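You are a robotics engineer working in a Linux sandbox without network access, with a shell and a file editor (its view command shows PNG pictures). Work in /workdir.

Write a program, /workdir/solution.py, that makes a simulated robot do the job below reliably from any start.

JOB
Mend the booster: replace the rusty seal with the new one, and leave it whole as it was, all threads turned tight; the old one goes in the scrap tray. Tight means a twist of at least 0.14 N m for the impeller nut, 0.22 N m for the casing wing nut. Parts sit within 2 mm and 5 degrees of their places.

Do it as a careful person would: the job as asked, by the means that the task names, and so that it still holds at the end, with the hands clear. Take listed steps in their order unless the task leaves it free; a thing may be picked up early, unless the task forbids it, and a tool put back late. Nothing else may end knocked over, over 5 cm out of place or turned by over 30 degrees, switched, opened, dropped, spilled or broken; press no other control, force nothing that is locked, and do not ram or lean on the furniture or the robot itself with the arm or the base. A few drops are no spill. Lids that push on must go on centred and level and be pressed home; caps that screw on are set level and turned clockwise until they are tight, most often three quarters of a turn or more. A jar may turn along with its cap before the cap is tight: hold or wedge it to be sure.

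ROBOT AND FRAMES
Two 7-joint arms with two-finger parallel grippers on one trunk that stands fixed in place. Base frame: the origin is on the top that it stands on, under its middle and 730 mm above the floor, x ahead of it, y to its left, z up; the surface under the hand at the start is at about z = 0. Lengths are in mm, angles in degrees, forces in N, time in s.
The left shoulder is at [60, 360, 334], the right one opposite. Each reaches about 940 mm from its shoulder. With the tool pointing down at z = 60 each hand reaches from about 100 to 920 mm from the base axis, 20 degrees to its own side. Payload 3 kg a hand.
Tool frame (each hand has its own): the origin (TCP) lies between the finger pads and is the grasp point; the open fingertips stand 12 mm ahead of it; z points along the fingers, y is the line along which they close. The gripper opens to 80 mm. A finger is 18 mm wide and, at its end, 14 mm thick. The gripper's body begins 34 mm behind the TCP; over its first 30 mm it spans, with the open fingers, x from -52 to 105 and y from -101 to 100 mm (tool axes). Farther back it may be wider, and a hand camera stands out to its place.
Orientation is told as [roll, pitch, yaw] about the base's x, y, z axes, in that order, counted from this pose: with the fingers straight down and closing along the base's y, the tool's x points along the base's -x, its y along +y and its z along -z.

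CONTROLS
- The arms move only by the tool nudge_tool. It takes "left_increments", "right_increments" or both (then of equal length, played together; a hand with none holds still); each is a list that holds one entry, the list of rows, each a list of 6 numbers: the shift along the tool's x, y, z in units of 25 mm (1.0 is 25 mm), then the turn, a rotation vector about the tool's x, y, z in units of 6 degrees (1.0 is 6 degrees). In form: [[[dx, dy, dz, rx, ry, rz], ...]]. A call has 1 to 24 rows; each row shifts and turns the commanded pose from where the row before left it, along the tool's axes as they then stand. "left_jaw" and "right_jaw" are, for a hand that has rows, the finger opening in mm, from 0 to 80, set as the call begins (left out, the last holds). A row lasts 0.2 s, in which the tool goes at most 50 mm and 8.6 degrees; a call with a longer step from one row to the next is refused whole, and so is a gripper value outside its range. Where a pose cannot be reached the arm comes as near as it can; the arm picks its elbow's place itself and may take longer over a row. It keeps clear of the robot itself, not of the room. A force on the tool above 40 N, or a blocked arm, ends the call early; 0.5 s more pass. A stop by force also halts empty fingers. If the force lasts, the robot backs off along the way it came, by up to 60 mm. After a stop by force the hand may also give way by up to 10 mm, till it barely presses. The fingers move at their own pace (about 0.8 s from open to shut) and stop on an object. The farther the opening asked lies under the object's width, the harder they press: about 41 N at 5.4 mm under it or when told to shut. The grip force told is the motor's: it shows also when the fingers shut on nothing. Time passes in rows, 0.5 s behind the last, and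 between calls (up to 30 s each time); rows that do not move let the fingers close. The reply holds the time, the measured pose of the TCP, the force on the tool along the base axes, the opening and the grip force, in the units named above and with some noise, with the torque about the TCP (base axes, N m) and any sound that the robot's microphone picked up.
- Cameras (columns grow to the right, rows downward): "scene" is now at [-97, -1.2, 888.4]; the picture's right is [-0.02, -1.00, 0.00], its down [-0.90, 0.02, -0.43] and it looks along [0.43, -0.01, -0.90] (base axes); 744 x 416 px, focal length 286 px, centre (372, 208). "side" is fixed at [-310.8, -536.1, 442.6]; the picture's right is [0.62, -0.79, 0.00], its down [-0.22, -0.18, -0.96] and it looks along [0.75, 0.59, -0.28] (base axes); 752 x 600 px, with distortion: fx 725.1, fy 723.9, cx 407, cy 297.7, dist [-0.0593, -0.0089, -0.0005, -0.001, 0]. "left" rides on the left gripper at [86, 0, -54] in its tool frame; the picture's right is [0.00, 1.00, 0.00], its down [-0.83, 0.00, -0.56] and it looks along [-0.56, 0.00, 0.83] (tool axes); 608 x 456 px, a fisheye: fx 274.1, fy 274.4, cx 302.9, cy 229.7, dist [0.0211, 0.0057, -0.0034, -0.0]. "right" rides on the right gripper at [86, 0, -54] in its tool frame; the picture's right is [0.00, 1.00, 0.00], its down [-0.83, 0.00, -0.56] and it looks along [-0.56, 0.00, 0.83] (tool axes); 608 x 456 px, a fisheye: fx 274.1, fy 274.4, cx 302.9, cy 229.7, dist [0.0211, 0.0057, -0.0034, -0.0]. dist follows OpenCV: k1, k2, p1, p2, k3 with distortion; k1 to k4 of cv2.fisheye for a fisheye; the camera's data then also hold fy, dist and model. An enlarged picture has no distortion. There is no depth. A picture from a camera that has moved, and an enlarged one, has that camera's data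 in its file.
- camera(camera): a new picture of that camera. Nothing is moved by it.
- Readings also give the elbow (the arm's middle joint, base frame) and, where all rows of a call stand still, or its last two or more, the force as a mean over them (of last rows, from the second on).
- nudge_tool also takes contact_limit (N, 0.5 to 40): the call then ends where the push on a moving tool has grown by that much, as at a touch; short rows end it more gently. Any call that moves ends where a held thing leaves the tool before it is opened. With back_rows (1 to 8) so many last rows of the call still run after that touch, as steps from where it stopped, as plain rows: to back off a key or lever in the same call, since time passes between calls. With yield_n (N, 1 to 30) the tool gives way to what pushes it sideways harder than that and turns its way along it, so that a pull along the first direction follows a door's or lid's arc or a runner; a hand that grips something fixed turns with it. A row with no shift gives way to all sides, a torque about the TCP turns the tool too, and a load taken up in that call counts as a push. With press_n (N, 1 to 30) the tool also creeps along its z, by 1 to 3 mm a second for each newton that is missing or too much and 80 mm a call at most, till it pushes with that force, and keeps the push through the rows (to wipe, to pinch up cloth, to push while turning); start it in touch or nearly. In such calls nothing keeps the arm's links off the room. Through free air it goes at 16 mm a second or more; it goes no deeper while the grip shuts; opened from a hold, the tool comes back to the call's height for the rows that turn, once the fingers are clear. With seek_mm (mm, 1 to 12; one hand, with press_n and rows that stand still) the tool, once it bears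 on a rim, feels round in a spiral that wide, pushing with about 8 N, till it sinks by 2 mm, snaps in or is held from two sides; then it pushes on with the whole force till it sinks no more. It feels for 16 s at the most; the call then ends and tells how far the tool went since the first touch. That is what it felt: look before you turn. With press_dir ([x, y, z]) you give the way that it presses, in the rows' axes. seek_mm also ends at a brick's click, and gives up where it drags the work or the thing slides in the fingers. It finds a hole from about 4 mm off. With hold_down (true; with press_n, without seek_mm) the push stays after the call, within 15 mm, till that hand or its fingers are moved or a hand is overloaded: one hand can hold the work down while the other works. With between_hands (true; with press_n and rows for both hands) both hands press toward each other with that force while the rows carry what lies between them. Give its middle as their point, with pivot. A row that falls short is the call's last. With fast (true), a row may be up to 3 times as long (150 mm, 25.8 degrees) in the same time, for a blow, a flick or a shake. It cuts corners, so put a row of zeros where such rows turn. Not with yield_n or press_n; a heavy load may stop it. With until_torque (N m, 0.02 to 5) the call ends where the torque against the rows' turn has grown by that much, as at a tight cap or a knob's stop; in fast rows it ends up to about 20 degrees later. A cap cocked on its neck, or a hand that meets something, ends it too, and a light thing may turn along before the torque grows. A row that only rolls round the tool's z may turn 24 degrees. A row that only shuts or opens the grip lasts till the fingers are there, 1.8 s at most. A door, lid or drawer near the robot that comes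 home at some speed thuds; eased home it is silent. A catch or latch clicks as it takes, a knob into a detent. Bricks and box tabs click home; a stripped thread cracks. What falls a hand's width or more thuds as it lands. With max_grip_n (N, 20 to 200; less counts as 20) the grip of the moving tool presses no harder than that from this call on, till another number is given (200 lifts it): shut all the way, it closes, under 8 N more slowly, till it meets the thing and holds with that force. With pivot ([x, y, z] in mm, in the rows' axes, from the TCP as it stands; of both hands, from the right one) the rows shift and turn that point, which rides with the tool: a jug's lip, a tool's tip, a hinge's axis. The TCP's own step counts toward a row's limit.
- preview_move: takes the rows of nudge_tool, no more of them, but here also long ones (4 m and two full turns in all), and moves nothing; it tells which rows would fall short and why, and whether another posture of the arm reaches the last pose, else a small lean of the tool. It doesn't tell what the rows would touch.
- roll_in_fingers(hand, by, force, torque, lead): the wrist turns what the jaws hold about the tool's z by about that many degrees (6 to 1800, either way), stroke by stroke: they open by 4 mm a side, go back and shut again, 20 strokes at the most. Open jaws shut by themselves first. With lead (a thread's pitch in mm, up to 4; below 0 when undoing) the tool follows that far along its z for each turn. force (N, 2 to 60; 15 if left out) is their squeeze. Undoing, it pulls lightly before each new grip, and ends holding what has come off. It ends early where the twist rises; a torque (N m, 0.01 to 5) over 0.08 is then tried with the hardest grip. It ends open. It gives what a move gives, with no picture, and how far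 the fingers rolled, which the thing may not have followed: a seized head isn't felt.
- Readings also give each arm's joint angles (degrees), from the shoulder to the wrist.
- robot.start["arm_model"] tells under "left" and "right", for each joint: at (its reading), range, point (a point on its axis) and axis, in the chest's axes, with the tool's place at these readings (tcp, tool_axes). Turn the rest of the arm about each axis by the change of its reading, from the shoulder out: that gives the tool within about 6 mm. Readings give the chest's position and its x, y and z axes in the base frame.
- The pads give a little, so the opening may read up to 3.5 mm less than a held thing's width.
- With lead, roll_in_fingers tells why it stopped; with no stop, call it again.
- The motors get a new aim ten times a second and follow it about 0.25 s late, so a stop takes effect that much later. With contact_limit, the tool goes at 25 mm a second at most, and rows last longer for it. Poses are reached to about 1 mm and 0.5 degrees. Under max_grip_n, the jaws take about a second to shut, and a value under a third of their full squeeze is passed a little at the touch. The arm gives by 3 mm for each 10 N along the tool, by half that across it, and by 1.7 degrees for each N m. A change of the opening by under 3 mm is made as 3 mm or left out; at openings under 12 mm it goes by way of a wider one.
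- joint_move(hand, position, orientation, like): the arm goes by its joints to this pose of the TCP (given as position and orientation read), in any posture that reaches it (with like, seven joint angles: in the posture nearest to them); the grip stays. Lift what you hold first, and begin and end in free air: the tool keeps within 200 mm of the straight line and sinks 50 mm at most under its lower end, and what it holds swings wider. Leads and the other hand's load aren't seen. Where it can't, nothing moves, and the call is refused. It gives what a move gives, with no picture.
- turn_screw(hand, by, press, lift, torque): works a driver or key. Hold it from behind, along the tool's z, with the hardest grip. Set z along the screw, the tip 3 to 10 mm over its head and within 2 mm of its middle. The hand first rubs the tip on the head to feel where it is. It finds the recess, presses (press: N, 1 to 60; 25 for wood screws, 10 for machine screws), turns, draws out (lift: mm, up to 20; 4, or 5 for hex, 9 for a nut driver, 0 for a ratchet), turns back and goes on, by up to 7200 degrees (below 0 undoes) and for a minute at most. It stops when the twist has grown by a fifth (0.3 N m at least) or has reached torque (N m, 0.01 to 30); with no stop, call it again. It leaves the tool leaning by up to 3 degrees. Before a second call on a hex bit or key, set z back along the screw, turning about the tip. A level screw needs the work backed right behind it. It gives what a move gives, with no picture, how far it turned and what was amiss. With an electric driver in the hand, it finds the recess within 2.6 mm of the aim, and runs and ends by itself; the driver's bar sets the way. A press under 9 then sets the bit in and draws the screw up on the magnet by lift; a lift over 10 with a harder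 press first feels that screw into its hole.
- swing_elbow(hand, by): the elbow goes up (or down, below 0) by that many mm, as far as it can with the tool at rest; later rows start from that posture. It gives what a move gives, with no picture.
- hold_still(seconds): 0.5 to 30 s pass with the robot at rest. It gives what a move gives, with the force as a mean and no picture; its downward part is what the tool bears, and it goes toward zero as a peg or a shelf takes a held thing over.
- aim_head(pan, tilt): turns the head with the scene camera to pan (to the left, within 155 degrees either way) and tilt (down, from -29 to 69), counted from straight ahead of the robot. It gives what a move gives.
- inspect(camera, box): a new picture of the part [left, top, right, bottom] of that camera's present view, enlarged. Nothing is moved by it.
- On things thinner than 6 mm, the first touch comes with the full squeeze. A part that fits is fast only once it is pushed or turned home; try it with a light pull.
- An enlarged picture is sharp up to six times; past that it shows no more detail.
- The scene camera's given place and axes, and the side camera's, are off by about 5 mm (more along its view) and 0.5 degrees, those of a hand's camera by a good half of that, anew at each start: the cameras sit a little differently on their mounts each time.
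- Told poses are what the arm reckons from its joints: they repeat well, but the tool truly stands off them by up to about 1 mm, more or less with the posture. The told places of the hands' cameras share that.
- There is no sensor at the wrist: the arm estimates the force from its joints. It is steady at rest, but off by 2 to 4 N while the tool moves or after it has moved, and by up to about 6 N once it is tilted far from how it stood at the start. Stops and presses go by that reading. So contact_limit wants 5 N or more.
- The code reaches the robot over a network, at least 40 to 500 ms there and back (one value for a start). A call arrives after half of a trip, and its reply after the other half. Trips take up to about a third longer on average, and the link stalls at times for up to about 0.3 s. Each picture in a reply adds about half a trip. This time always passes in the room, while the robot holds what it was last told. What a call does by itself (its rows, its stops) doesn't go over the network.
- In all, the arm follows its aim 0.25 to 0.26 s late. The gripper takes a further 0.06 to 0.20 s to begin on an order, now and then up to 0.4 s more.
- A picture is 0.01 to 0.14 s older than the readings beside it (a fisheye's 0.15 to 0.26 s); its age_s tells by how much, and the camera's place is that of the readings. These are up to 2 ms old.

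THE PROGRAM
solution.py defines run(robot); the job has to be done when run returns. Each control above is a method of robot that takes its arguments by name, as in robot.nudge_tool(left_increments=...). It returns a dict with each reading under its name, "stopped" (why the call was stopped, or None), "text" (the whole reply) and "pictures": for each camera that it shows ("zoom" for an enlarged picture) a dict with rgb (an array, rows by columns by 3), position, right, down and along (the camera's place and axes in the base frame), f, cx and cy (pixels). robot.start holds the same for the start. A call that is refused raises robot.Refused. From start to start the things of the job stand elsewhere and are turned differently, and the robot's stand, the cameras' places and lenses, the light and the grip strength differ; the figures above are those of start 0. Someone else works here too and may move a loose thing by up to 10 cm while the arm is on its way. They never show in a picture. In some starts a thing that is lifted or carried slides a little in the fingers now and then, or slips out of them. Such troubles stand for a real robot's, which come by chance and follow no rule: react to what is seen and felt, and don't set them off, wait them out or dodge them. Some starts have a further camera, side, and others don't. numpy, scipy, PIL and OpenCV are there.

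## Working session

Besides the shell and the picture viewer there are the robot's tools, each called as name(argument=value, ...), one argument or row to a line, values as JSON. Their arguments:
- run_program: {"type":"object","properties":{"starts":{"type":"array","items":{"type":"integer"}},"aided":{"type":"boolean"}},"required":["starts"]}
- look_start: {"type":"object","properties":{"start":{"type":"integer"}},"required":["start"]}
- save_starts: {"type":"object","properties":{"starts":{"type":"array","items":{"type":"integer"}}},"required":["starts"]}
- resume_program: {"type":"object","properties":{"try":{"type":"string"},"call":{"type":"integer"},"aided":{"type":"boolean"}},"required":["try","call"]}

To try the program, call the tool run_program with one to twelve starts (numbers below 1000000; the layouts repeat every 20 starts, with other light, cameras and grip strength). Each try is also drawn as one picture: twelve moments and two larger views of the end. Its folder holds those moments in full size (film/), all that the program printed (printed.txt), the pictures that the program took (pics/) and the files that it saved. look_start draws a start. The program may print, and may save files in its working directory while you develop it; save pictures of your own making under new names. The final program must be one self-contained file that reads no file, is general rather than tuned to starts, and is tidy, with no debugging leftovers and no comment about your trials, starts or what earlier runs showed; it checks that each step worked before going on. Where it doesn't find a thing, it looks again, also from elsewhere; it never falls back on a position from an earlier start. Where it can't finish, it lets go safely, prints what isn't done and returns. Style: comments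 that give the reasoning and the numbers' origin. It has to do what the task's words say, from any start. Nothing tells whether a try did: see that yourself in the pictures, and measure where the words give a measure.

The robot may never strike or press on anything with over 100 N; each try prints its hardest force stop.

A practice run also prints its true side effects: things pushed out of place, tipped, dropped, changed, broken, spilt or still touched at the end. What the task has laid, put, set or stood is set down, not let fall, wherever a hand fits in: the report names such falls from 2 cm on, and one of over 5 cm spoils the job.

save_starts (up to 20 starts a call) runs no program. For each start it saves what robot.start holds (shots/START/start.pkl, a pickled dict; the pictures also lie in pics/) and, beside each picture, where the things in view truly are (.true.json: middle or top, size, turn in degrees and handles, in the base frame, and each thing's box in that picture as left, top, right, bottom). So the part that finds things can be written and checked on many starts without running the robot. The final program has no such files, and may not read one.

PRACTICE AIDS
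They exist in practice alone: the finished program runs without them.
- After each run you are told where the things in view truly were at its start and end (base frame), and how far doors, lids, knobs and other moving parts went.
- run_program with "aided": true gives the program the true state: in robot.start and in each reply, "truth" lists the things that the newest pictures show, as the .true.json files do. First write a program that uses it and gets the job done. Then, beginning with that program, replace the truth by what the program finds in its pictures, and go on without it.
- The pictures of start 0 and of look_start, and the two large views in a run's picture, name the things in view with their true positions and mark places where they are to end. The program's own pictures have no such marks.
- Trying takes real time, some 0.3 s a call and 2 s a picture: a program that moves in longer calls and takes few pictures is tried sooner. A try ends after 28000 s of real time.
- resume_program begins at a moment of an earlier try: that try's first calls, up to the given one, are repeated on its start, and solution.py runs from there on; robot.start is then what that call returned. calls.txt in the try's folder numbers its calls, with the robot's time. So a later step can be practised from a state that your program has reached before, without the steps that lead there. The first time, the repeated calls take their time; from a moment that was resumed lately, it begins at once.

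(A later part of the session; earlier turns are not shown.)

View /tmp/m1.png

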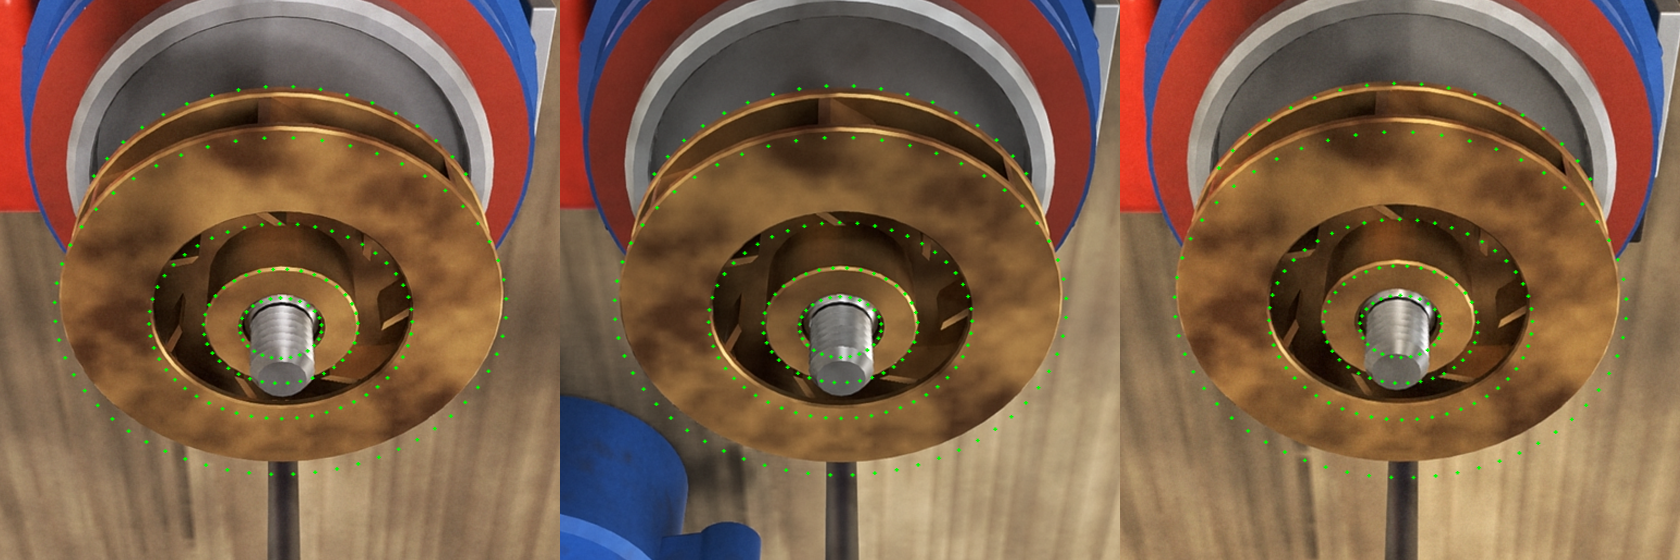

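```bash
cd /workdir && wc -l src/*.py dev/*.py && cat src/10_head.py src/20_arm.py
```

```text
   48 src/10_head.py
  165 src/20_arm.py
  272 src/30_vision.py
  128 src/40_parts.py
   31 src/50_coarse.py
   80 src/60_bench.py
  244 src/70_hand.py
  174 src/80_job.py
  123 dev/base.py
   36 dev/devtools.py
    5 dev/ed.py
   12 dev/mont.py
   64 dev/off.py
   47 dev/spyjob.py
   50 dev/t10.py
   17 dev/t11.py
   15 dev/t12.py
   51 dev/t9.py
 1562 total
"""Replace the rusty shaft seal of the booster pump.

The leaflet shows the stack on the upright motor: seal, spacer, impeller and impeller nut on the
shaft, and the casing over them, held by two wing nuts. The pump is fixed to the bench, so the right
arm does all the work and the left one keeps out of its way.

Lengths are in mm, angles in degrees, forces in N and torques in N m, in the base frame unless said
otherwise. A hand's pose is [x, y, z, yaw, lean]. A thing's `where` is [x, y, z, yaw, tilt about x,
tilt about y], taken at the middle of its foot. The parts' sizes were measured in enlarged pictures.
"""
import math
from dataclasses import dataclass
from typing import Callable

import cv2
import numpy as np
from scipy.optimize import least_squares
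from scipy.spatial.transform import Rotation


class Trouble(Exception):
    """A step can't be finished."""


def spin(degrees):
    """Rotation about the vertical."""
    c, s = math.cos(math.radians(degrees)), math.sin(math.radians(degrees))
    return np.array([[c, -s, 0.0], [s, c, 0.0], [0.0, 0.0, 1.0]])


def wrap(degrees, period=360.0):
    """The equivalent angle that lies nearest to zero."""
    return (degrees + period / 2) % period - period / 2


def gap(a, b):
    """Distance seen from above."""
    return math.hypot(a[0] - b[0], a[1] - b[1])


def bearing(origin, point):
    return math.degrees(math.atan2(point[1] - origin[1], point[0] - origin[0]))


def upright(point, z=0.0, yaw=0.0):
    return np.array([point[0], point[1], z, yaw, 0.0, 0.0])


# ------------------------------------------------------------------ the arms

DOWN = np.diag([-1.0, 1.0, -1.0])  # tool axes at roll = pitch = yaw = 0
FINGERTIP = 12.4  # the fingertips' lead over the TCP
TRAVEL = 215.0  # TCP height at which the casing, 62 below it, passes 18 over the studs
STILL = [[0.0] * 6]  # a row that doesn't move


def tool_axes(yaw, lean=0.0):
    """Tool axes as columns. A positive lean moves the wrist toward the camera's side."""
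    return spin(yaw) @ DOWN @ Rotation.from_euler('y', -lean, degrees=True).as_matrix()


def pose(point, z, yaw, lean=0.0):
    return np.array([point[0], point[1], z, yaw, lean], float)


def backed(target, distance):
    """The pose drawn back along its own fingers."""
    return target - np.append(tool_axes(*target[3:])[:, 2] * distance, [0, 0])


def aloft(target):
    """The pose drawn back to the travelling height."""
    return backed(target, max(TRAVEL - target[2], 0) / math.cos(math.radians(target[4])))


def between(start, targets, step, turn):
    """Poses from `start` through the targets, at most `step` mm and `turn` degrees apart."""
    poses = []
    for target in targets:
        change = target - start
        count = math.ceil(max(np.linalg.norm(change[:3]) / step, np.linalg.norm(change[3:]) / turn))
        poses += [start + change * (i + 1) / count for i in range(count)]
        start = target
    return poses or [start]


class Arm:
    """One arm. Rows are relative to a commanded pose that can't be read, so it is tracked in `aim`."""

    def __init__(self, robot, side):
        self.robot, self.side = robot, side
        self.shoulder = np.array(robot.start['arm_model'][side]['point'][0][:2])
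        self.aim = np.zeros(5)
        self.read(robot.start)
        self.rebase()

    def read(self, reply):
        self.position = np.array(reply[self.side + '_position'], float)
        angles = reply[self.side + '_orientation']
        self.axes = Rotation.from_euler('xyz', angles, degrees=True).as_matrix() @ DOWN
        self.force = np.array(reply[self.side + '_ft_force'], float)
        self.twist = reply[self.side + '_moment'][2]
        self.opening = reply[self.side + '_opening']
        self.elbow = np.array(reply[self.side + '_elbow'], float)
        self.joints = reply[self.side + '_joint angles']
        self.stop = reply['stopped'] or ''

    def measured(self):
        closing = self.axes[:, 1]
        yaw = math.degrees(math.atan2(-closing[0], closing[1]))
        yaw = self.aim[3] + wrap(yaw - self.aim[3])  # yaw counts on past 180, as the wrist does
        return np.array([*self.position, yaw, -math.degrees(math.asin(self.axes[2, 0]))])

    def rebase(self):
        """Take the measured pose for the commanded one: true in free air and after a stop."""
        self.aim, self.aim_axes = self.measured(), self.axes

    def middle_yaw(self, point):
        """The hand's yaw over a point when the last joint is mid-range; it has 164 either way."""
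        return bearing(self.shoulder, point) + 45

    def rows(self, poses):
        rows, axes, place = [], self.aim_axes, self.aim[:3]
        for there in poses:
            turned = tool_axes(*there[3:])
            turn = Rotation.from_matrix(axes.T @ turned).as_rotvec(degrees=True)
            rows.append([*(axes.T @ (there[:3] - place) / 25), *(turn / 6)])
            axes, place = turned, there[:3]
        return np.array(rows).tolist()

    def play(self, rows, jaw=None, **options):
        """Send rows, 24 to a call. False if they were cut short."""
        if jaw is not None:
            options[self.side + '_jaw'] = float(np.clip(jaw, 0, 80))
        for i in range(0, len(rows), 24):
            options[self.side + '_increments'] = [rows[i:i + 24]]
            reply = self.robot.nudge_tool(**options)
            self.read(reply)
            if 'out of reach' in reply['text'] and not self.stop:
                self.stop = 'out of reach'
            if "on the row's line" in self.stop:  # a touch; it is only ever sought straight ahead
                ahead = self.aim_axes @ rows[i][:3] / np.linalg.norm(rows[i][:3])
                self.aim[:3] += ahead * (ahead @ (self.position - self.aim[:3]))
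            elif self.stop:
                self.rebase()
            if self.stop:
                return False
        return True

    def go(self, *targets, step=40.0, rest=0, jaw=None, **options):
        """Move through the poses and stand for `rest` rows. False if stopped on the way."""
        rows = self.rows(between(self.aim, targets, step, 7.5))  # a row may turn by 8.6
        arrived = self.play(rows + STILL * rest, jaw, **options)
        if arrived:
            self.aim, self.aim_axes = targets[-1].copy(), tool_axes(*targets[-1][3:])
        return arrived

    def twirl(self, *moves, jaw=None, lead_in=(), **options):
        """Moves (rows, turn, rise) along the fingers' own axis, about which a row may turn by 24."""
        rows = [[0.0, 0.0, -rise / count / 25, 0.0, 0.0, -turn / count / 6]
                for count, turn, rise in moves for _ in range(count)]
        arrived = self.play([*lead_in, *np.array(rows).tolist()], jaw, **options)
        if arrived:
            _, turn, rise = np.sum(moves, axis=0)
            self.aim = self.aim + [*(-rise * self.aim_axes[:, 2]), turn, 0]
            self.aim_axes = self.aim_axes @ spin(-turn)
        return arrived

    def settle(self, target):
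        """Go to a near pose in free air and take out the tracking's drift."""
        for _ in range(3):
            if not self.go(target, step=10, rest=1):
                return False
            self.trim(0.7)
            if np.abs(self.position - target[:3]).max() < 0.4:
                break
        return True

    def trim(self, gain):
        """In free air, put a share of the miss down to drift; the rest is the arm's scatter of 0.3 mm."""
        self.aim[:3] += gain * (self.position - self.aim[:3])

    def raised(self, rise):
        return self.aim + [0, 0, rise, 0, 0]

    def jaws(self, opening):
        self.play(STILL, opening)

    def raise_elbow(self):
        """Turning strokes work the elbow sideways, and the forearm would sweep where it isn't expected."""
        aside = (spin(-bearing(self.shoulder, self.position))[:2, :2] @ (self.elbow[:2] - self.shoulder))[1]
        if abs(aside) > 50:
            self.read(self.robot.swing_elbow(hand=self.side, by=200))

    def untwist(self):
        """With the upper arm upright, joints 1 and 3 can wind against each other unseen."""
        self.raise_elbow()
        if abs(self.joints[2]) > 45:
            first, second, third, fourth, _, sixth, last = self.joints
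            turn = Rotation.from_matrix(tool_axes(*self.aim[3:]) @ DOWN).as_euler('xyz', degrees=True)
            self.read(self.robot.joint_move(
                hand=self.side, position=self.aim[:3].tolist(), orientation=turn.tolist(),
                like=[first + third, second, 0, fourth, 0, sixth, last]))
            self.rebase()

    def can_reach(self, *targets):
        """The robot's own verdict on a way; it knows its joints, its trunk and the other arm."""
        poses = between(self.aim, targets, 10, 3)
        poses = [poses[round(i)] for i in np.linspace(len(poses) - 1, 0, 24, endpoint=False)[::-1]]
        reply = self.robot.preview_move(**{self.side + '_increments': [self.rows(poses)]})
        return 'every row is in reach' in reply['text']
```

```bash
cd /workdir && cat src/30_vision.py src/40_parts.py
```

```text
# ------------------------------------------------------------------ pictures

BENCH = np.array([330.0, 0.0, 0.0])  # middle of the area that both arms can work in


class View:
    """A picture with its camera.

    `error` is the camera's shift and turn in its own axes, `wood` the bench's tint in that camera.
    """

    def __init__(self, picture, error=np.zeros(6), wood=None):
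        self.picture, self.wood = picture, wood
        self.rgb = np.asarray(picture['rgb'], np.float32)
        self.tensors, self.paints = {}, {}
        self.correct(error)

    def correct(self, error):
        told = np.array([self.picture[key] for key in ('right', 'down', 'along')], float).T
        self.place = np.array(self.picture['position'], float) + told @ error[:3]
        self.axes = told @ Rotation.from_rotvec(error[3:], degrees=True).as_matrix()

    def project(self, points):
        x, y, z = np.moveaxis((np.asarray(points, float) - self.place) @ self.axes, -1, 0)
        lens = self.picture
        if lens.get('model') == 'fisheye':
            off = np.maximum(np.hypot(x, y), 1e-9)
            angle = np.arctan2(off, z)
            scale = angle * np.polyval([*lens['dist'][::-1], 1.0], angle ** 2) / off
        else:
            scale = 1 / np.maximum(z, 1e-3)
        return np.stack([lens['cx'] + lens['f'] * x * scale,
                         lens['cy'] + lens.get('fy', lens['f']) * y * scale], -1)

    def scale(self, point):
        """Pixels per mm at a point."""
        ends = self.project([point, point + self.axes[:, 0]])
        return float(np.linalg.norm(ends[1] - ends[0]))

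    def edges(self, blur):
        """Colour structure tensor, scaled so that a step of n grey levels gives n squared."""
        blur = round(max(blur, 0.8), 1)
        if blur not in self.tensors:
            soft = cv2.GaussianBlur(self.rgb, (0, 0), blur)
            gain = math.sqrt(2 * math.pi * (blur ** 2 + 1)) / 8  # Sobel's weights add up to 8
            dx, dy = (cv2.Sobel(soft, cv2.CV_32F, i, 1 - i) * gain for i in (1, 0))
            self.tensors[blur] = np.dstack([(dx * dx).mean(2), (dx * dy).mean(2), (dy * dy).mean(2)])
        return self.tensors[blur]

    def contrast(self, pixels, normals, blur):
        """Edge strength across and along the given normals."""
        xx, xy, yy = np.moveaxis(sample(self.edges(blur), pixels), -1, 0)
        nx, ny = normals[..., 0], normals[..., 1]
        across = np.maximum(xx * nx * nx + 2 * xy * nx * ny + yy * ny * ny, 0)
        return np.sqrt(across), np.sqrt(np.maximum(xx + yy - across, 0))

    def tints(self):
        """log(R/B), log(R/G) and log brightness: shade changes only the last."""
        logs = np.log(cv2.GaussianBlur(self.rgb, (0, 0), 0.7) + 8)
        return np.dstack([logs[..., 0] - logs[..., 2], logs[..., 0] - logs[..., 1], logs.mean(2)])

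    def learn_wood(self):
        """Take the wood's tint from a wide view, in which most of the bench is bare."""
        pixels = self.project(BENCH + grid(330, 10))
        pixels = pixels[((pixels > 0) & (pixels < self.rgb.shape[1::-1])).all(1)]
        tints = sample(self.tints(), pixels[None])[0]
        self.wood = np.median(tints[tints[:, 0] > np.percentile(tints[:, 0], 40)], axis=0)

    def paint(self, colour):
        """A map from 0 to 1 of one colour, judged against the wood so that the cast drops out."""
        if not self.paints:
            warm, ruddy, light = np.moveaxis(self.tints() - self.wood, -1, 0)

            def ramp(values, start, end):
                return np.clip((values - start) / (end - start), 0, 1)

            # Against wood, log(R/B) is -1.4 on the pump, -0.35 on grey and white and +0.6 on brass;
            # log(R/G) is +0.9 on the tray.
            blue, red = ramp(warm, -0.7, -1.1), ramp(ruddy, 0.35, 0.65)
            grey = ramp(warm, -0.1, -0.25) * (1 - blue)
            brass = ramp(warm, 0.2, 0.45) * (1 - red)
            self.paints = {'blue': blue, 'red': red, 'grey': grey, 'brass': brass,
                           'white': grey * ramp(light, 0.1, 0.35),
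                           'wood': (1 - blue) * (1 - red) * (1 - grey) * (1 - brass)}
        return self.paints[colour]

    def outline(self, strokes):
        """Middles and normals in the picture of short 3-D strokes [..., 2, 3]."""
        ends = self.project(strokes)
        run = ends[..., 1, :] - ends[..., 0, :]
        run /= np.maximum(np.linalg.norm(run, axis=-1, keepdims=True), 1e-9)
        return ends.mean(-2), run[..., ::-1] * [1, -1]


def sample(image, pixels):
    pixels = np.clip(pixels, -9, 9999).astype(np.float32)
    return cv2.remap(image, pixels[..., 0], pixels[..., 1], cv2.INTER_LINEAR)


def circle(radius, z, centre=(0.0, 0.0), count=None, arc=(0, 360)):
    """A level circle, or an arc of it, as short strokes."""
    count = count or int(min(16 + 2 * radius, 56) * (arc[1] - arc[0]) / 360)
    angles = np.radians(arc[0] + (np.arange(count)[:, None] + [0.45, 0.55]) * (arc[1] - arc[0]) / count)
    return np.stack([centre[0] + radius * np.cos(angles), centre[1] + radius * np.sin(angles),
                     np.full(angles.shape, float(z))], -1)


def line(start, end, count):
    shares = (np.arange(count)[:, None, None] + np.array([0.45, 0.55])[:, None]) / count
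    return np.array(start, float) + shares * (np.array(end, float) - start)


def polygon(corners, count):
    return np.concatenate([line(corners[i - 1], corner, count) for i, corner in enumerate(corners)])


def rectangle(half_x, half_y, z, count):
    return polygon([(half_x, half_y, z), (-half_x, half_y, z), (-half_x, -half_y, z),
                    (half_x, -half_y, z)], count)


def attitude(where):
    """Axes of a part at [x, y, z, yaw, tilt about base x, tilt about base y]."""
    return Rotation.from_rotvec([where[4], where[5], 0.0], degrees=True).as_matrix() @ spin(where[3])


def placed(strokes, where):
    return strokes @ attitude(where).T + where[:3]


def match(view, strokes, reach, blur=1.0):
    """For each stroke the nearest edge within `reach` pixels: its place, normal and weight."""
    middles, normals = view.outline(strokes)
    steps = np.arange(-reach - 0.5, reach + 0.6, 0.5)
    pixels = middles[:, None] + steps[:, None] * normals[:, None]
    across, along = view.contrast(pixels, normals[:, None], blur)
    before, here, after = across[:, :-2], across[:, 1:-1], across[:, 2:]
    # An edge peaks across the stroke and runs within 27 degrees of it; under 5 levels it is grain.
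    peak = (here >= before) & (here > after) & (here > 5) & (here > 2 * along[:, 1:-1])
    merit = peak * here / (here + 15) * np.exp(-0.5 * (steps[1:-1] / reach) ** 2)
    rows, best = np.arange(len(merit)), merit.argmax(1)
    a, b, c = before[rows, best], here[rows, best], after[rows, best]
    shift = steps[1:-1][best] + 0.25 * (a - c) / np.minimum(a - 2 * b + c, -1e-6) * peak[rows, best]
    return middles + shift[:, None] * normals, normals, peak[rows, best] * b / (b + 15)


def misfit(view, strokes, matched):
    found, normals, weights = matched
    return weights * ((view.project(strokes.mean(1)) - found) * normals).sum(1)


def refine(view, strokes, where, freedom):
    """Pull an outline onto the picture's edges.

    Each row of `freedom` is a change of `where` that is to be expected. Returns the pose and the
    share of the outline that lies on an edge.
    """
    freedom = np.atleast_2d(np.array(freedom, float))
    amounts = np.zeros(len(freedom))
    scale = view.scale(where[:3])
    for reach in (1.2, 0.8, 0.5, 0.35):  # mm
        matched = match(view, placed(strokes, where + amounts @ freedom), max(reach * scale, 1.5))
        amounts = least_squares(
            lambda a: np.append(misfit(view, placed(strokes, where + a @ freedom), matched), 0.5 * a),
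            amounts, loss='soft_l1', f_scale=0.5, max_nfev=12).x
    where = where + amounts @ freedom
    weights = match(view, placed(strokes, where), max(0.3 * scale, 1.0))[2]
    return where, float((weights > 0).mean())


def search(view, strokes, starts, shifts, blur):
    """Score the outline at each start pose, moved by each shift. Returns (score, pose), best first."""
    ranked = []
    for where in starts:
        base = placed(strokes, where)
        normals = view.outline(base)[1]
        scores = []
        for part in np.array_split(shifts, 1 + len(shifts) // 4000):
            pixels = view.project(base.mean(1) + part[:, None])
            across, along = view.contrast(pixels, normals, blur * view.scale(where[:3]))
            scores.append((across / (across + 20) - 0.7 * along / (along + 20)).mean(1))
        scores = np.concatenate(scores)
        best = scores.argmax()
        ranked.append((float(scores[best]), where + np.append(shifts[best], [0, 0, 0])))
    return sorted(ranked, key=lambda entry: -entry[0])


def probe(view, patches, yaws, places):
    """Coarse search by colour. `patches` holds (strokes, colour map) pairs that should agree.

    Returns the product of the patches' mean values at the best place, and that pose.
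    """
    best = (-1.0, None)
    for yaw in yaws:
        scores = np.ones(len(places))
        for strokes, image in patches:
            points = strokes.mean(1) @ spin(yaw).T
            scores *= np.concatenate([sample(image, view.project(points + part[:, None])).mean(1)
                                      for part in np.array_split(places, 1 + len(places) // 8000)])
        if scores.max() > best[0]:
            best = (float(scores.max()), np.array([*places[scores.argmax()], yaw, 0, 0]))
    return best


def grid(reach, step):
    """Level shifts that fill a disc."""
    ticks = np.arange(-math.floor(reach / step), math.floor(reach / step) + 1) * step
    x, y = np.meshgrid(ticks, ticks)
    return np.stack([x, y, 0 * x], -1)[np.hypot(x, y) <= reach]


def calibrate(views, strokes, where):
    """The hand camera's mounting error and a fixed part's pose, from views all round that part."""
    def unpack(values):
        for view in views:
            view.correct(values[:6])
        return where + [values[6], values[7], 0, values[8], 0, 0]

    expected = np.array([3, 3, 5, 0.3, 0.3, 0.3, 9, 9, 9])  # the mount's stated tolerance
    values = np.zeros(9)
    for reach in (12.0, 2.0, 0.0, 0.0):
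        here = unpack(values)
        matches = []
        for view in views:
            # At first the views disagree by millimetres, so each finds the part on its own.
            own = here
            if reach:
                own = search(view, strokes, [here], grid(reach, 0.5), 0.5)[0][1]
                own = refine(view, strokes, own, np.diag([1, 1, 2, 1, 0, 0])[:4])[0]
            matches.append(match(view, placed(strokes, own), max(0.4 * view.scale(here[:3]), 1.5)))

        def misfits(trial):
            outline = placed(strokes, unpack(trial))
            return np.concatenate([trial / expected]
                                  + [misfit(v, outline, m) for v, m in zip(views, matches)])

        values = least_squares(misfits, values, loss='soft_l1', f_scale=0.5, max_nfev=25).x
    shares = [(m[2] > 0).mean() for m in matches]
    return values[:6], unpack(values), shares


class HandCamera:
    """The camera on a hand, with what has been learnt about it."""

    def __init__(self, robot, arm):
        self.robot, self.arm = robot, arm
        self.lens = robot.start['pictures'][arm.side]
        self.mount = {key: arm.axes.T @ self.lens[key] for key in ('right', 'down', 'along')}
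        self.offset = arm.axes.T @ (self.lens['position'] - arm.position)
        self.error, self.wood = np.zeros(6), None

    def learn_wood(self):
        view = View(self.robot.camera(camera=self.arm.side)['pictures'][self.arm.side])
        view.learn_wood()
        self.wood = view.wood

    def look(self, point, radius):
        """An enlarged picture of what lies within `radius` of a point."""
        now = {key: self.arm.axes @ axis for key, axis in self.mount.items()}
        now['position'] = self.arm.position + self.arm.axes @ self.offset
        whole = View({**self.lens, **now}, self.error, self.wood)
        return enlarge(self.robot, self.arm.side, whole, point, radius, self.error)


def enlarge(robot, camera, whole, point, radius, error=np.zeros(6)):
    size = np.array(whole.rgb.shape[1::-1], float)
    half = min(whole.picture['f'] * radius / np.linalg.norm(point[:3] - whole.place), size[1] / 2)
    middle = np.clip(whole.project(point[:3]), half, size - half)
    reply = robot.inspect(camera=camera, box=np.append(middle - half, middle + half).tolist())
    return View(reply['pictures']['zoom'], error, whole.wood)


# ------------------------------------------------------------------ the parts
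# An outline is given the camera's bearing, because only the near half of a foot shows.

STUD = 58.0  # from the shaft to each stud, along the pump's y
STUD_TOP, SHAFT_TOP = 135.0, 128.7


def near_arc(radius, z, facing):
    return circle(radius, z, arc=(facing - 60, facing + 60))


def seal_outline(facing):
    return np.concatenate([circle(13.7, 16), circle(6.4, 16), near_arc(14, 0, facing)])


def spacer_outline(facing):
    return np.concatenate([circle(10.8, 9), circle(6.4, 9), near_arc(11, 0, facing)])


def impeller_outline(facing):
    return np.concatenate([circle(28.9, 9.6), circle(17.05, 9.6), circle(10, 11.7), circle(5.35, 11.6),
                           near_arc(29, 0.5, facing)])


def hex_outline(facing):
    corners = np.array([spin(angle) @ [10.97, 0, 0] for angle in range(0, 360, 60)])  # 19 across flats
    strokes = [polygon(corners + [0, 0, 13], 6), circle(4.2, 13)]
    for i, corner in enumerate(corners):
        if abs(wrap(60 * i - 30 - facing)) < 61:
            strokes.append(line(corners[i - 1], corner, 5))
    return np.concatenate(strokes)


def wing_outline(facing):
    strokes = [circle(3.4, 8.5), near_arc(8, 0, facing)]
    for turn in (0, 180):
        half = [circle(8, 7.7, arc=(25, 155)), circle(6.8, 9, arc=(25, 155))]
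        for side in (-2, 2):
            half += [line((8, side, 14), (13, side, 19), 4), line((13, side, 19), (17, side, 19), 4)]
        strokes.append(np.concatenate(half) @ spin(turn).T)
    return np.concatenate(strokes)


def casing_top():
    """The inlet pipe's rim and the shoulder of the body."""
    return np.concatenate([circle(14.25, 68.3), circle(18, 68), circle(36.9, 45.15), circle(39.9, 41.75)])


def casing_outline(facing):
    strokes = [casing_top()]
    for side in (-1, 1):
        lug, outward = (0, side * STUD), 90 * side
        strokes += [circle(3.5, 45, lug), circle(9.5, 45, lug, arc=(outward - 110, outward + 110))]
    return np.concatenate(strokes)


def closed_pump():
    """The casing and the hubs of both wing nuts, whichever way their wings stand."""
    hubs = [circle(radius, z, (0, side)) for side in (-STUD, STUD)
            for radius, z in ((3.4, 135.5), (6.8, 136), (8, 134.7))]
    return np.concatenate([casing_top() + [0, 0, 82]] + hubs)


@dataclass(eq=False)
class Part:
    name: str
    outline: Callable
    colour: str
    radius: float  # of its footprint
    height: float
    seat: float  # height of its foot on the pump
    grip: float  # of the TCP over its foot; on the bench the fingertips need 12.4 of that
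    width: float  # what the opening reads with it in the fingers
    jaw: float  # the opening with which the fingers pass it
    period: float = 0.0  # the hand's yaw for a grip recurs at this angle; 0 if it is round
    side: float = 0.0  # of its seat, along the pump's y
    pitch: float = 0.0
    tight: float = 0.0
    where: np.ndarray = None  # None while it is in the hand or not yet found
    home: np.ndarray = None  # the hand's pose for setting it aside


def wing_nut(name, side):
    return Part(name, wing_outline, 'grey', radius=19, height=19.5, seat=127, grip=14, width=14.4,
                jaw=28, period=180, side=side, pitch=1.0, tight=0.22)


def seal(name, colour, grip):
    return Part(name, seal_outline, colour, radius=14, height=16, seat=82, grip=grip, width=26.8, jaw=42)


def make_parts():
    """The pump's parts in the order in which they come off, and then the new seal."""
    return [
        wing_nut('left wing nut', STUD),
        wing_nut('right wing nut', -STUD),
        Part('casing', casing_outline, 'blue', radius=69, height=68, seat=82, grip=62, width=37.6,
             jaw=54, period=180),
        Part('impeller nut', hex_outline, 'grey', radius=11, height=13, seat=119, grip=14.5, width=18.2,
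             jaw=30, period=60, pitch=1.25, tight=0.14),
        Part('impeller', impeller_outline, 'brass', radius=29, height=12, seat=107, grip=14.5,
             width=57.4, jaw=74),
        Part('spacer', spacer_outline, 'grey', radius=11, height=9, seat=98, grip=14, width=20.9, jaw=34),
        seal('rusty seal', 'red', grip=20),  # any lower, and the camera's bracket meets a stud
        seal('new seal', 'grey', grip=15)]


def outline_at(view, part, where):
    return part.outline(bearing(where, view.place) - where[3])


def fit(view, part, guess, reach, turn=0.0, rise=0.0):
    """Find an upright part within `reach` mm and `turn` degrees of a guess.

    Returns its pose and the share of its outline that lies on edges.
    """
    step = max(0.5, reach / 60)
    yaw_step = math.degrees(max(1.5 * step, 1.5) / part.radius)  # the rim moves by 1.5 grid steps
    turns = math.floor(turn / yaw_step) if part.period else 0
    ranked = []
    for yaw in guess[3] + yaw_step * np.arange(-turns, turns + 1):
        start = upright(guess, guess[2], yaw)
        ranked += search(view, outline_at(view, part, start), [start], grid(reach, step), 0.8 * step)
    best = max(ranked, key=lambda entry: entry[0])[1]
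    freedom = np.diag([2, 2, rise, 5 if part.period else 0, 0, 0])[:4]
    return refine(view, outline_at(view, part, best), best, freedom)
```

```bash
cd /workdir && cat src/50_coarse.py src/60_bench.py src/70_hand.py
```

```text
# ------------------------------------------------------------------ the big things

def leaflet_rim(margin):
    """The leaflet's face, 420 x 306 mm, leaning back 30 degrees; its origin is the middle of its foot."""
    slope = np.array([0.5, 0.0, 0.866])
    low, high, side = -margin * slope, (306 + margin) * slope, np.array([0, 210.0 + margin, 0])
    return polygon([low - side, low + side, high + side, high - side], 9)


def spot_pump(view):
    blue = view.paint('blue')
    patches = [(circle(32, 114), blue), (circle(18, 124), blue), (circle(52, 114), 1 - 0.7 * blue)]
    return probe(view, patches, [0], BENCH + grid(380, 5))


def spot_leaflet(view):
    white = view.paint('white')
    patches = [(leaflet_rim(-12), white), (leaflet_rim(-70), white), (leaflet_rim(20), 1 - white)]
    where = probe(view, patches, range(-60, 61, 6), BENCH + grid(380, 15))[1]
    patches = [(leaflet_rim(-4), white), (leaflet_rim(6), 1 - white)]
    return probe(view, patches, where[3] + np.arange(-6, 7), where[:3] + grid(30, 2))


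def spot_tray(view, around=BENCH, reach=380):
    red = view.paint('red')
    patches = [(rectangle(50, 40, 15, 6), red), (rectangle(25, 20, 4, 2), red),
               (rectangle(64, 54, 15, 6), 1 - 0.8 * red)]
    where = probe(view, patches, range(0, 180, 30), around + grid(reach, 8))[1]
    return probe(view, patches, range(0, 180, 5), where[:3] + grid(14, 2))


# ------------------------------------------------------------------ keeping clear

def hand_boxes(opening):
    """The hand as boxes [middle, half size] in tool axes: fingers, shanks, body, camera, wrist."""
    half = opening / 2
    return np.array([[(0, 0, 2), (9.5, half + 14.5, 10.4)], [(0, 0, -21), (11, half + 27, 13)],
                     [(0, 0, -67), (52, 101, 33)], [(79, 0, -62), (26, 16, 26)],
                     [(0, 0, -155), (62, 62, 55)]])


def balls(strokes, radius):
    points = strokes.mean(1)
    return np.column_stack([points, np.full(len(points), radius)])


def moved(cloud, where):
    return np.column_stack([placed(cloud[:, :3], where), cloud[:, 3]])


def motor_cloud():
    """Base plate, motor, terminal box, lugs, studs and shaft, as balls [x, y, z, radius]."""
    cloud = [balls(rectangle(58, 58, 5, 10), 6), balls(line((0, 0, 82), (0, 0, SHAFT_TOP - 6), 6), 6)]
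    cloud += [balls(circle(37, z, count=24), 10) for z in (15, 30, 45, 60, 75)]
    cloud += [balls(line((58, -14, z), (58, 14, z), 3), 14) for z in (35, 55)]
    for side in (-STUD, STUD):
        cloud += [balls(line((0, 0.7 * side, 72), (0, 1.1 * side, 72), 3), 11),
                  balls(line((0, side, 80), (0, side, STUD_TOP), 10), 4)]
    return np.concatenate(cloud)


def part_cloud(part):
    if part.radius < 40:
        return np.concatenate([balls(circle(part.radius - 4, z, count=12), 4) for z in (4, part.height - 4)])
    return np.concatenate([balls(circle(31, z, count=20), 10) for z in (10, 35)] + [  # the casing
        balls(circle(11, 60, count=8), 9), balls(line((0, -65, 37), (0, 65, 37), 10), 11),
        balls(line((-30, 0, 29), (-55, 0, 29), 3), 17)])


def leaflet_cloud():
    """Its face and the prop behind; the balls' size covers the head camera's error as well."""
    return np.concatenate([balls(line((x, -210, z), (x, 210, z), 28), 14) for z in range(0, 266, 15)
                           for x in (0.577 * z, 193 - 0.15 * z)])


class Bench:
    """What stands where, and how near the hand would come to it."""

    def __init__(self, parts, shoulder):
        self.parts, self.shoulder = parts, shoulder
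        self.pump = self.tray = self.leaflet = None
        # The head's post and the feet of both arms.
        self.robot = np.concatenate([balls(line((0, 0, 0), (0, 0, 600), 20), 45)] + [
            balls(line((shoulder[0], y, 0), (shoulder[0], y, 330), 10), 85) for y in (shoulder[1], -shoulder[1])])

    def cloud(self, ignore=None):
        clouds = [self.robot, moved(motor_cloud(), self.pump), moved(leaflet_cloud(), self.leaflet)]
        clouds += [moved(balls(rectangle(52, 42, z, 10), 6), self.tray) for z in (6, 21)]
        clouds += [moved(part_cloud(part), part.where) for part in self.parts
                   if part.where is not None and part is not ignore]
        return np.concatenate(clouds)

    def clearance(self, poses, opening, cloud):
        """The least distance between the hand and anything else over these poses."""
        boxes, least = hand_boxes(opening), np.inf
        for there in poses:
            axes = tool_axes(*there[3:])
            outside = np.abs(((cloud[:, :3] - there[:3]) @ axes)[:, None] - boxes[:, 0]) - boxes[:, 1]
            distances = np.linalg.norm(np.maximum(outside, 0), axis=2).min(1)
            # The wrist's bend lies 207 behind the TCP and 88 toward the shoulder, 135 to each side.
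            for side in (-60, 0, 60):
                bend = there[:3] - 207 * axes[:, 2] + spin(bearing(there, self.shoulder)) @ [88, side, 0]
                distances = np.minimum(distances, np.linalg.norm(cloud[:, :3] - bend, axis=1) - 75)
            least = min(least, (distances - cloud[:, 3]).min())
        return least

    def room(self, point, cloud):
        """The distance, seen from above, to the nearest thing."""
        return (np.linalg.norm(cloud[:, :2] - point[:2], axis=1) - cloud[:, 3]).min()


# ------------------------------------------------------------------ finding and handling

SEEN = 0.55  # share of an outline on edges from which a part counts as found
MARGIN = 6.0  # between the hand and anything that it isn't meant to touch
SHUT = (4, 0, 0)  # a twirl's wait for the fingers: 0.8 s


class Hand:
    """Finds, takes and sets down parts with the right arm.

    `hold` is the held part's foot from the TCP, in level axes that turn with the hand, then the
    part's yaw less the hand's, and the lean at which the part hangs upright.
    """

    def __init__(self, robot, parts):
        self.robot = robot
        self.arm = Arm(robot, 'right')
        self.camera = HandCamera(robot, self.arm)
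        self.bench = Bench(parts, self.arm.shoulder)
        self.held = self.hold = None

    # -- moving

    def travel(self, target, jaw=None):
        arm = self.arm
        if arm.aim[2] < TRAVEL - 5 and not arm.go(aloft(arm.aim)):
            raise Trouble(f'the arm was stopped as it rose ({arm.stop})')
        arm.untwist()
        way = self.way(aloft(target), arm.opening, self.bench.cloud())
        if way is None:
            raise Trouble('the hand finds no free way')
        if not arm.go(*way, target, rest=1, jaw=jaw):
            raise Trouble(f'the arm was stopped on its way ({arm.stop})')
        arm.trim(0.6)

    def choose(self, targets, opening, ignore=None, margin=MARGIN):
        """The first of the poses that the hand can get to without touching anything, or None."""
        cloud = self.bench.cloud(ignore)
        for target in targets:
            if self.bench.clearance([target], opening, cloud) < margin:
                continue
            way = self.way(target, opening, cloud)
            if way and self.arm.can_reach(*way):
                return target
        return None

    def way(self, target, opening, cloud):
        """Up, across and down along the fingers; by way of the pump, or higher, if need be."""
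        start, end = aloft(self.arm.aim), aloft(target)
        over_pump = pose(self.bench.pump, TRAVEL, (start[3] + end[3]) / 2)
        higher = [pose(there, 300, *there[3:]) for there in (start, end)]  # over the leaflet
        for detour in ([], [over_pump], higher):
            way = [start, *detour, end, target]
            if self.bench.clearance(between(start, way, 20, 12), opening, cloud) > 0:
                return way
        return None

    def yaws(self, point, phase=0.0, period=15.0):
        """The hand's yaws over a point that equal `phase`, the easiest for the wrist first."""
        middle = self.arm.middle_yaw(point)
        yaws = middle + wrap(phase - middle, period) + np.arange(-360, 361, period)
        return sorted(yaws[abs(yaws - middle) <= 150], key=lambda yaw: abs(yaw - middle))

    def hover(self, point):
        """Go where the camera sees a point of the bench, as nearly over it as can be."""
        places = [point[:2] + (self.bench.pump[:2] - point[:2]) * share for share in (0, 0.25, 0.5, 0.75, 1)]
        # The camera looks back under the hand, so it should be on the side away from the pump.
        outward = bearing(point, self.bench.pump)
        targets = (pose(place, TRAVEL, yaw) for place in places
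                   for yaw in sorted(self.yaws(place, period=30), key=lambda yaw: abs(wrap(yaw - outward))))
        target = self.choose(targets, self.arm.opening)
        if target is None:
            raise Trouble('there is no free place to look from')
        self.travel(target)

    # -- finding

    def sight(self, part, guess, reach, turn):
        """Look for a part near a guess, from where the hand is. Returns its pose or None."""
        view = self.camera.look(guess[:3] + [0, 0, part.height / 2], part.radius + reach + 10)
        where, share = fit(view, part, guess, reach, turn)
        if reach > 30 and share > SEEN / 2:  # a wide picture is too coarse to be sure
            return self.sight(part, where, 5, 15)
        return where if share >= SEEN else None

    def find(self, part):
        """Look where the part was last seen, and then ever farther round that place."""
        last = part.where
        self.hover(last)
        where = self.sight(part, last, 15, 30)
        for offset in sorted(grid(330, 110), key=np.linalg.norm):
            if where is not None:
                part.where = where
                return
            middle = upright(last[:3] + offset, 0, last[3])
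            if 50 < middle[0] < 700 and abs(middle[1]) < 500:  # on the bench
                self.hover(middle)
                where = self.sight(part, middle, 110, 180)
        raise Trouble(f'the {part.name} is nowhere to be seen')

    def find_tray(self):
        view = self.camera.look(self.bench.tray, 190)
        score, where = spot_tray(view, self.bench.tray[:3], 130)
        if score > 0.5:
            self.bench.tray = where
        return score > 0.5

    # -- taking

    def grips(self, part):
        """Poses for taking a part off the bench: upright ones first, then ever more leaning."""
        where = part.where
        for lean in (0, 10, 18, 25, 30):
            dip = 9.5 * math.sin(math.radians(lean))  # of the fingertips' corner
            for yaw in self.yaws(where, where[3], part.period or 15):
                yield pose(where, where[2] + part.grip + dip, yaw, lean)

    def grasp(self, part, target):
        """Come down round a part whose place is known, and shut. True if it is in the fingers."""
        arm = self.arm
        if not (arm.settle(backed(target, min(part.height, 25) + FINGERTIP + 3 - min(part.grip, 15)))
                and arm.go(target, step=3, contact_limit=8)):
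            return False
        arm.jaws(0)
        if abs(arm.opening - part.width) > 2:
            arm.jaws(part.jaw)
            return False
        self.take_in(part, part.where)
        return True

    def take_in(self, part, where):
        """Note how a part that stands at `where` lies in the fingers."""
        hand = self.arm.measured()
        offset = spin(-hand[3]) @ (where[:3] - hand[:3])
        self.held, part.where = part, None
        self.hold = np.array([offset[0], 0.0, offset[2], where[3] - hand[3], hand[4]])

    def take(self, part):
        """Take a part off the bench, with the hand upright.

        From a cramped place it is first fetched out with a leaning hand. It may be moved at any
        time, so the hand looks again on its way down.
        """
        for _ in range(7):
            self.find(part)
            target = self.choose(self.grips(part), part.jaw, ignore=part)
            if target is None:
                raise Trouble(f'the hand has no room to take the {part.name}')
            if target[4]:
                self.reserve(part)
            else:
                part.home = target
            self.travel(backed(target, 50), jaw=part.jaw)
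            where = self.sight(part, part.where, 4, 10)
            if where is None:
                continue
            target[:2], target[3] = where[:2], target[3] + where[3] - part.where[3]
            part.where = where
            if self.grasp(part, target):
                if not target[4]:
                    return
                self.park()
        raise Trouble(f"the {part.name} couldn't be taken")

    # -- holding

    def carried(self):
        """Where the held part should be."""
        hand = self.arm.measured()
        foot = hand[:3] + spin(hand[3]) @ self.hold[:3]
        return upright(foot, foot[2], hand[3] + self.hold[3])

    def bring(self, where, yaw):
        """The hand's pose that puts the held part's foot at `where`."""
        return np.array([*(where[:3] - spin(yaw) @ self.hold[:3]), yaw, self.hold[4]])

    def see_held(self):
        """Where the held part is. It can slide between the pads, and swing about their line."""
        part, expected = self.held, self.carried()
        view = self.camera.look(expected[:3] + [0, 0, self.held.grip * 0.6], part.radius + 12)
        ahead, closing, up = spin(self.arm.aim[3]).T
        swing = np.array([*np.cross(closing, -part.grip * up) * math.radians(1), 0, *closing[:2]])
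        strokes = outline_at(view, part, expected)
        starts = [expected + swing * tilt + [0, 0, 0, turn, 0, 0] for tilt in (-8, 0, 8)
                  for turn in (range(-30, 31, 6) if part.pitch == 1 else (0,))]
        best = search(view, strokes, starts, grid(5, 0.5) @ [ahead, up, up], 0.4)[0][1]
        freedom = [[*ahead, 0, 0, 0], [*closing * 0.5, 0, 0, 0], [*up, 0, 0, 0], swing * 3,
                   [0, 0, 0, 3 if part.period else 0, 0, 0]]
        return refine(view, strokes, best, freedom)

    # -- setting down

    def set_down(self, where, yaw):
        """Lower the held part till it stands at `where`, let go, and draw back."""
        arm, part = self.arm, self.held
        target = self.bring(where, yaw)
        self.travel(backed(target, 25))
        if arm.go(target + [0, 0, 6, 0, 0], step=3, contact_limit=8):
            arm.go(target - [0, 0, 4, 0, 0], step=1, contact_limit=6)
        foot = self.carried()
        self.release(upright(foot, where[2], foot[3]))

    def release(self, where):
        part, self.held = self.held, None
        part.where = where
        self.arm.jaws(part.jaw)
        self.arm.go(backed(self.arm.aim, 30), step=15)
        self.arm.rebase()

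    def is_bare(self, spot, radius):
        """True if nothing over 4 mm wide lies there; the cracks between the planks are narrower."""
        view = self.camera.look(spot, radius + 10)
        x, y = np.meshgrid(*[np.arange(-radius, radius, 1.5)] * 2)
        wood = sample(view.paint('wood'), view.project(spot + np.dstack([x, y, 0 * x])))
        other = (wood < 0.5) & (np.hypot(x, y) < radius)
        return cv2.erode(other.astype(np.uint8), np.ones((3, 3), np.uint8)).sum() < 6

    def reserve(self, part):
        """Find a part a home: bare wood where the upright hand has room to spare."""
        bench, cloud, refused = self.bench, self.bench.cloud(), []
        # Nearer than 330 to its shoulder, the arm has to swing its elbow out.
        spots = [spot for spot in BENCH + grid(520, 15)
                 if 130 < spot[0] < 620 and abs(spot[1]) < 425 and 330 < gap(spot, self.arm.shoulder) < 760
                 and bench.room(spot, cloud) > max(part.radius + 25, 58)]
        handy = self.arm.shoulder + [360, 100]
        for spot in sorted(spots, key=lambda spot: gap(spot, bench.pump) + 1.5 * gap(spot, handy)):
            if any(gap(spot, other) < 40 for other in refused):
                continue
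            targets = (pose(spot, part.grip, yaw) for yaw in self.yaws(spot, period=20)[:9])
            home = self.choose(targets, part.jaw, margin=15)
            if home is None:
                continue
            self.hover(spot)
            if self.is_bare(spot, part.radius + 15):
                part.home = home
                return
            refused.append(spot)
        raise Trouble(f'there is no free place for the {part.name}')

    def park(self):
        home = self.held.home
        self.set_down(upright(home), home[3])
```

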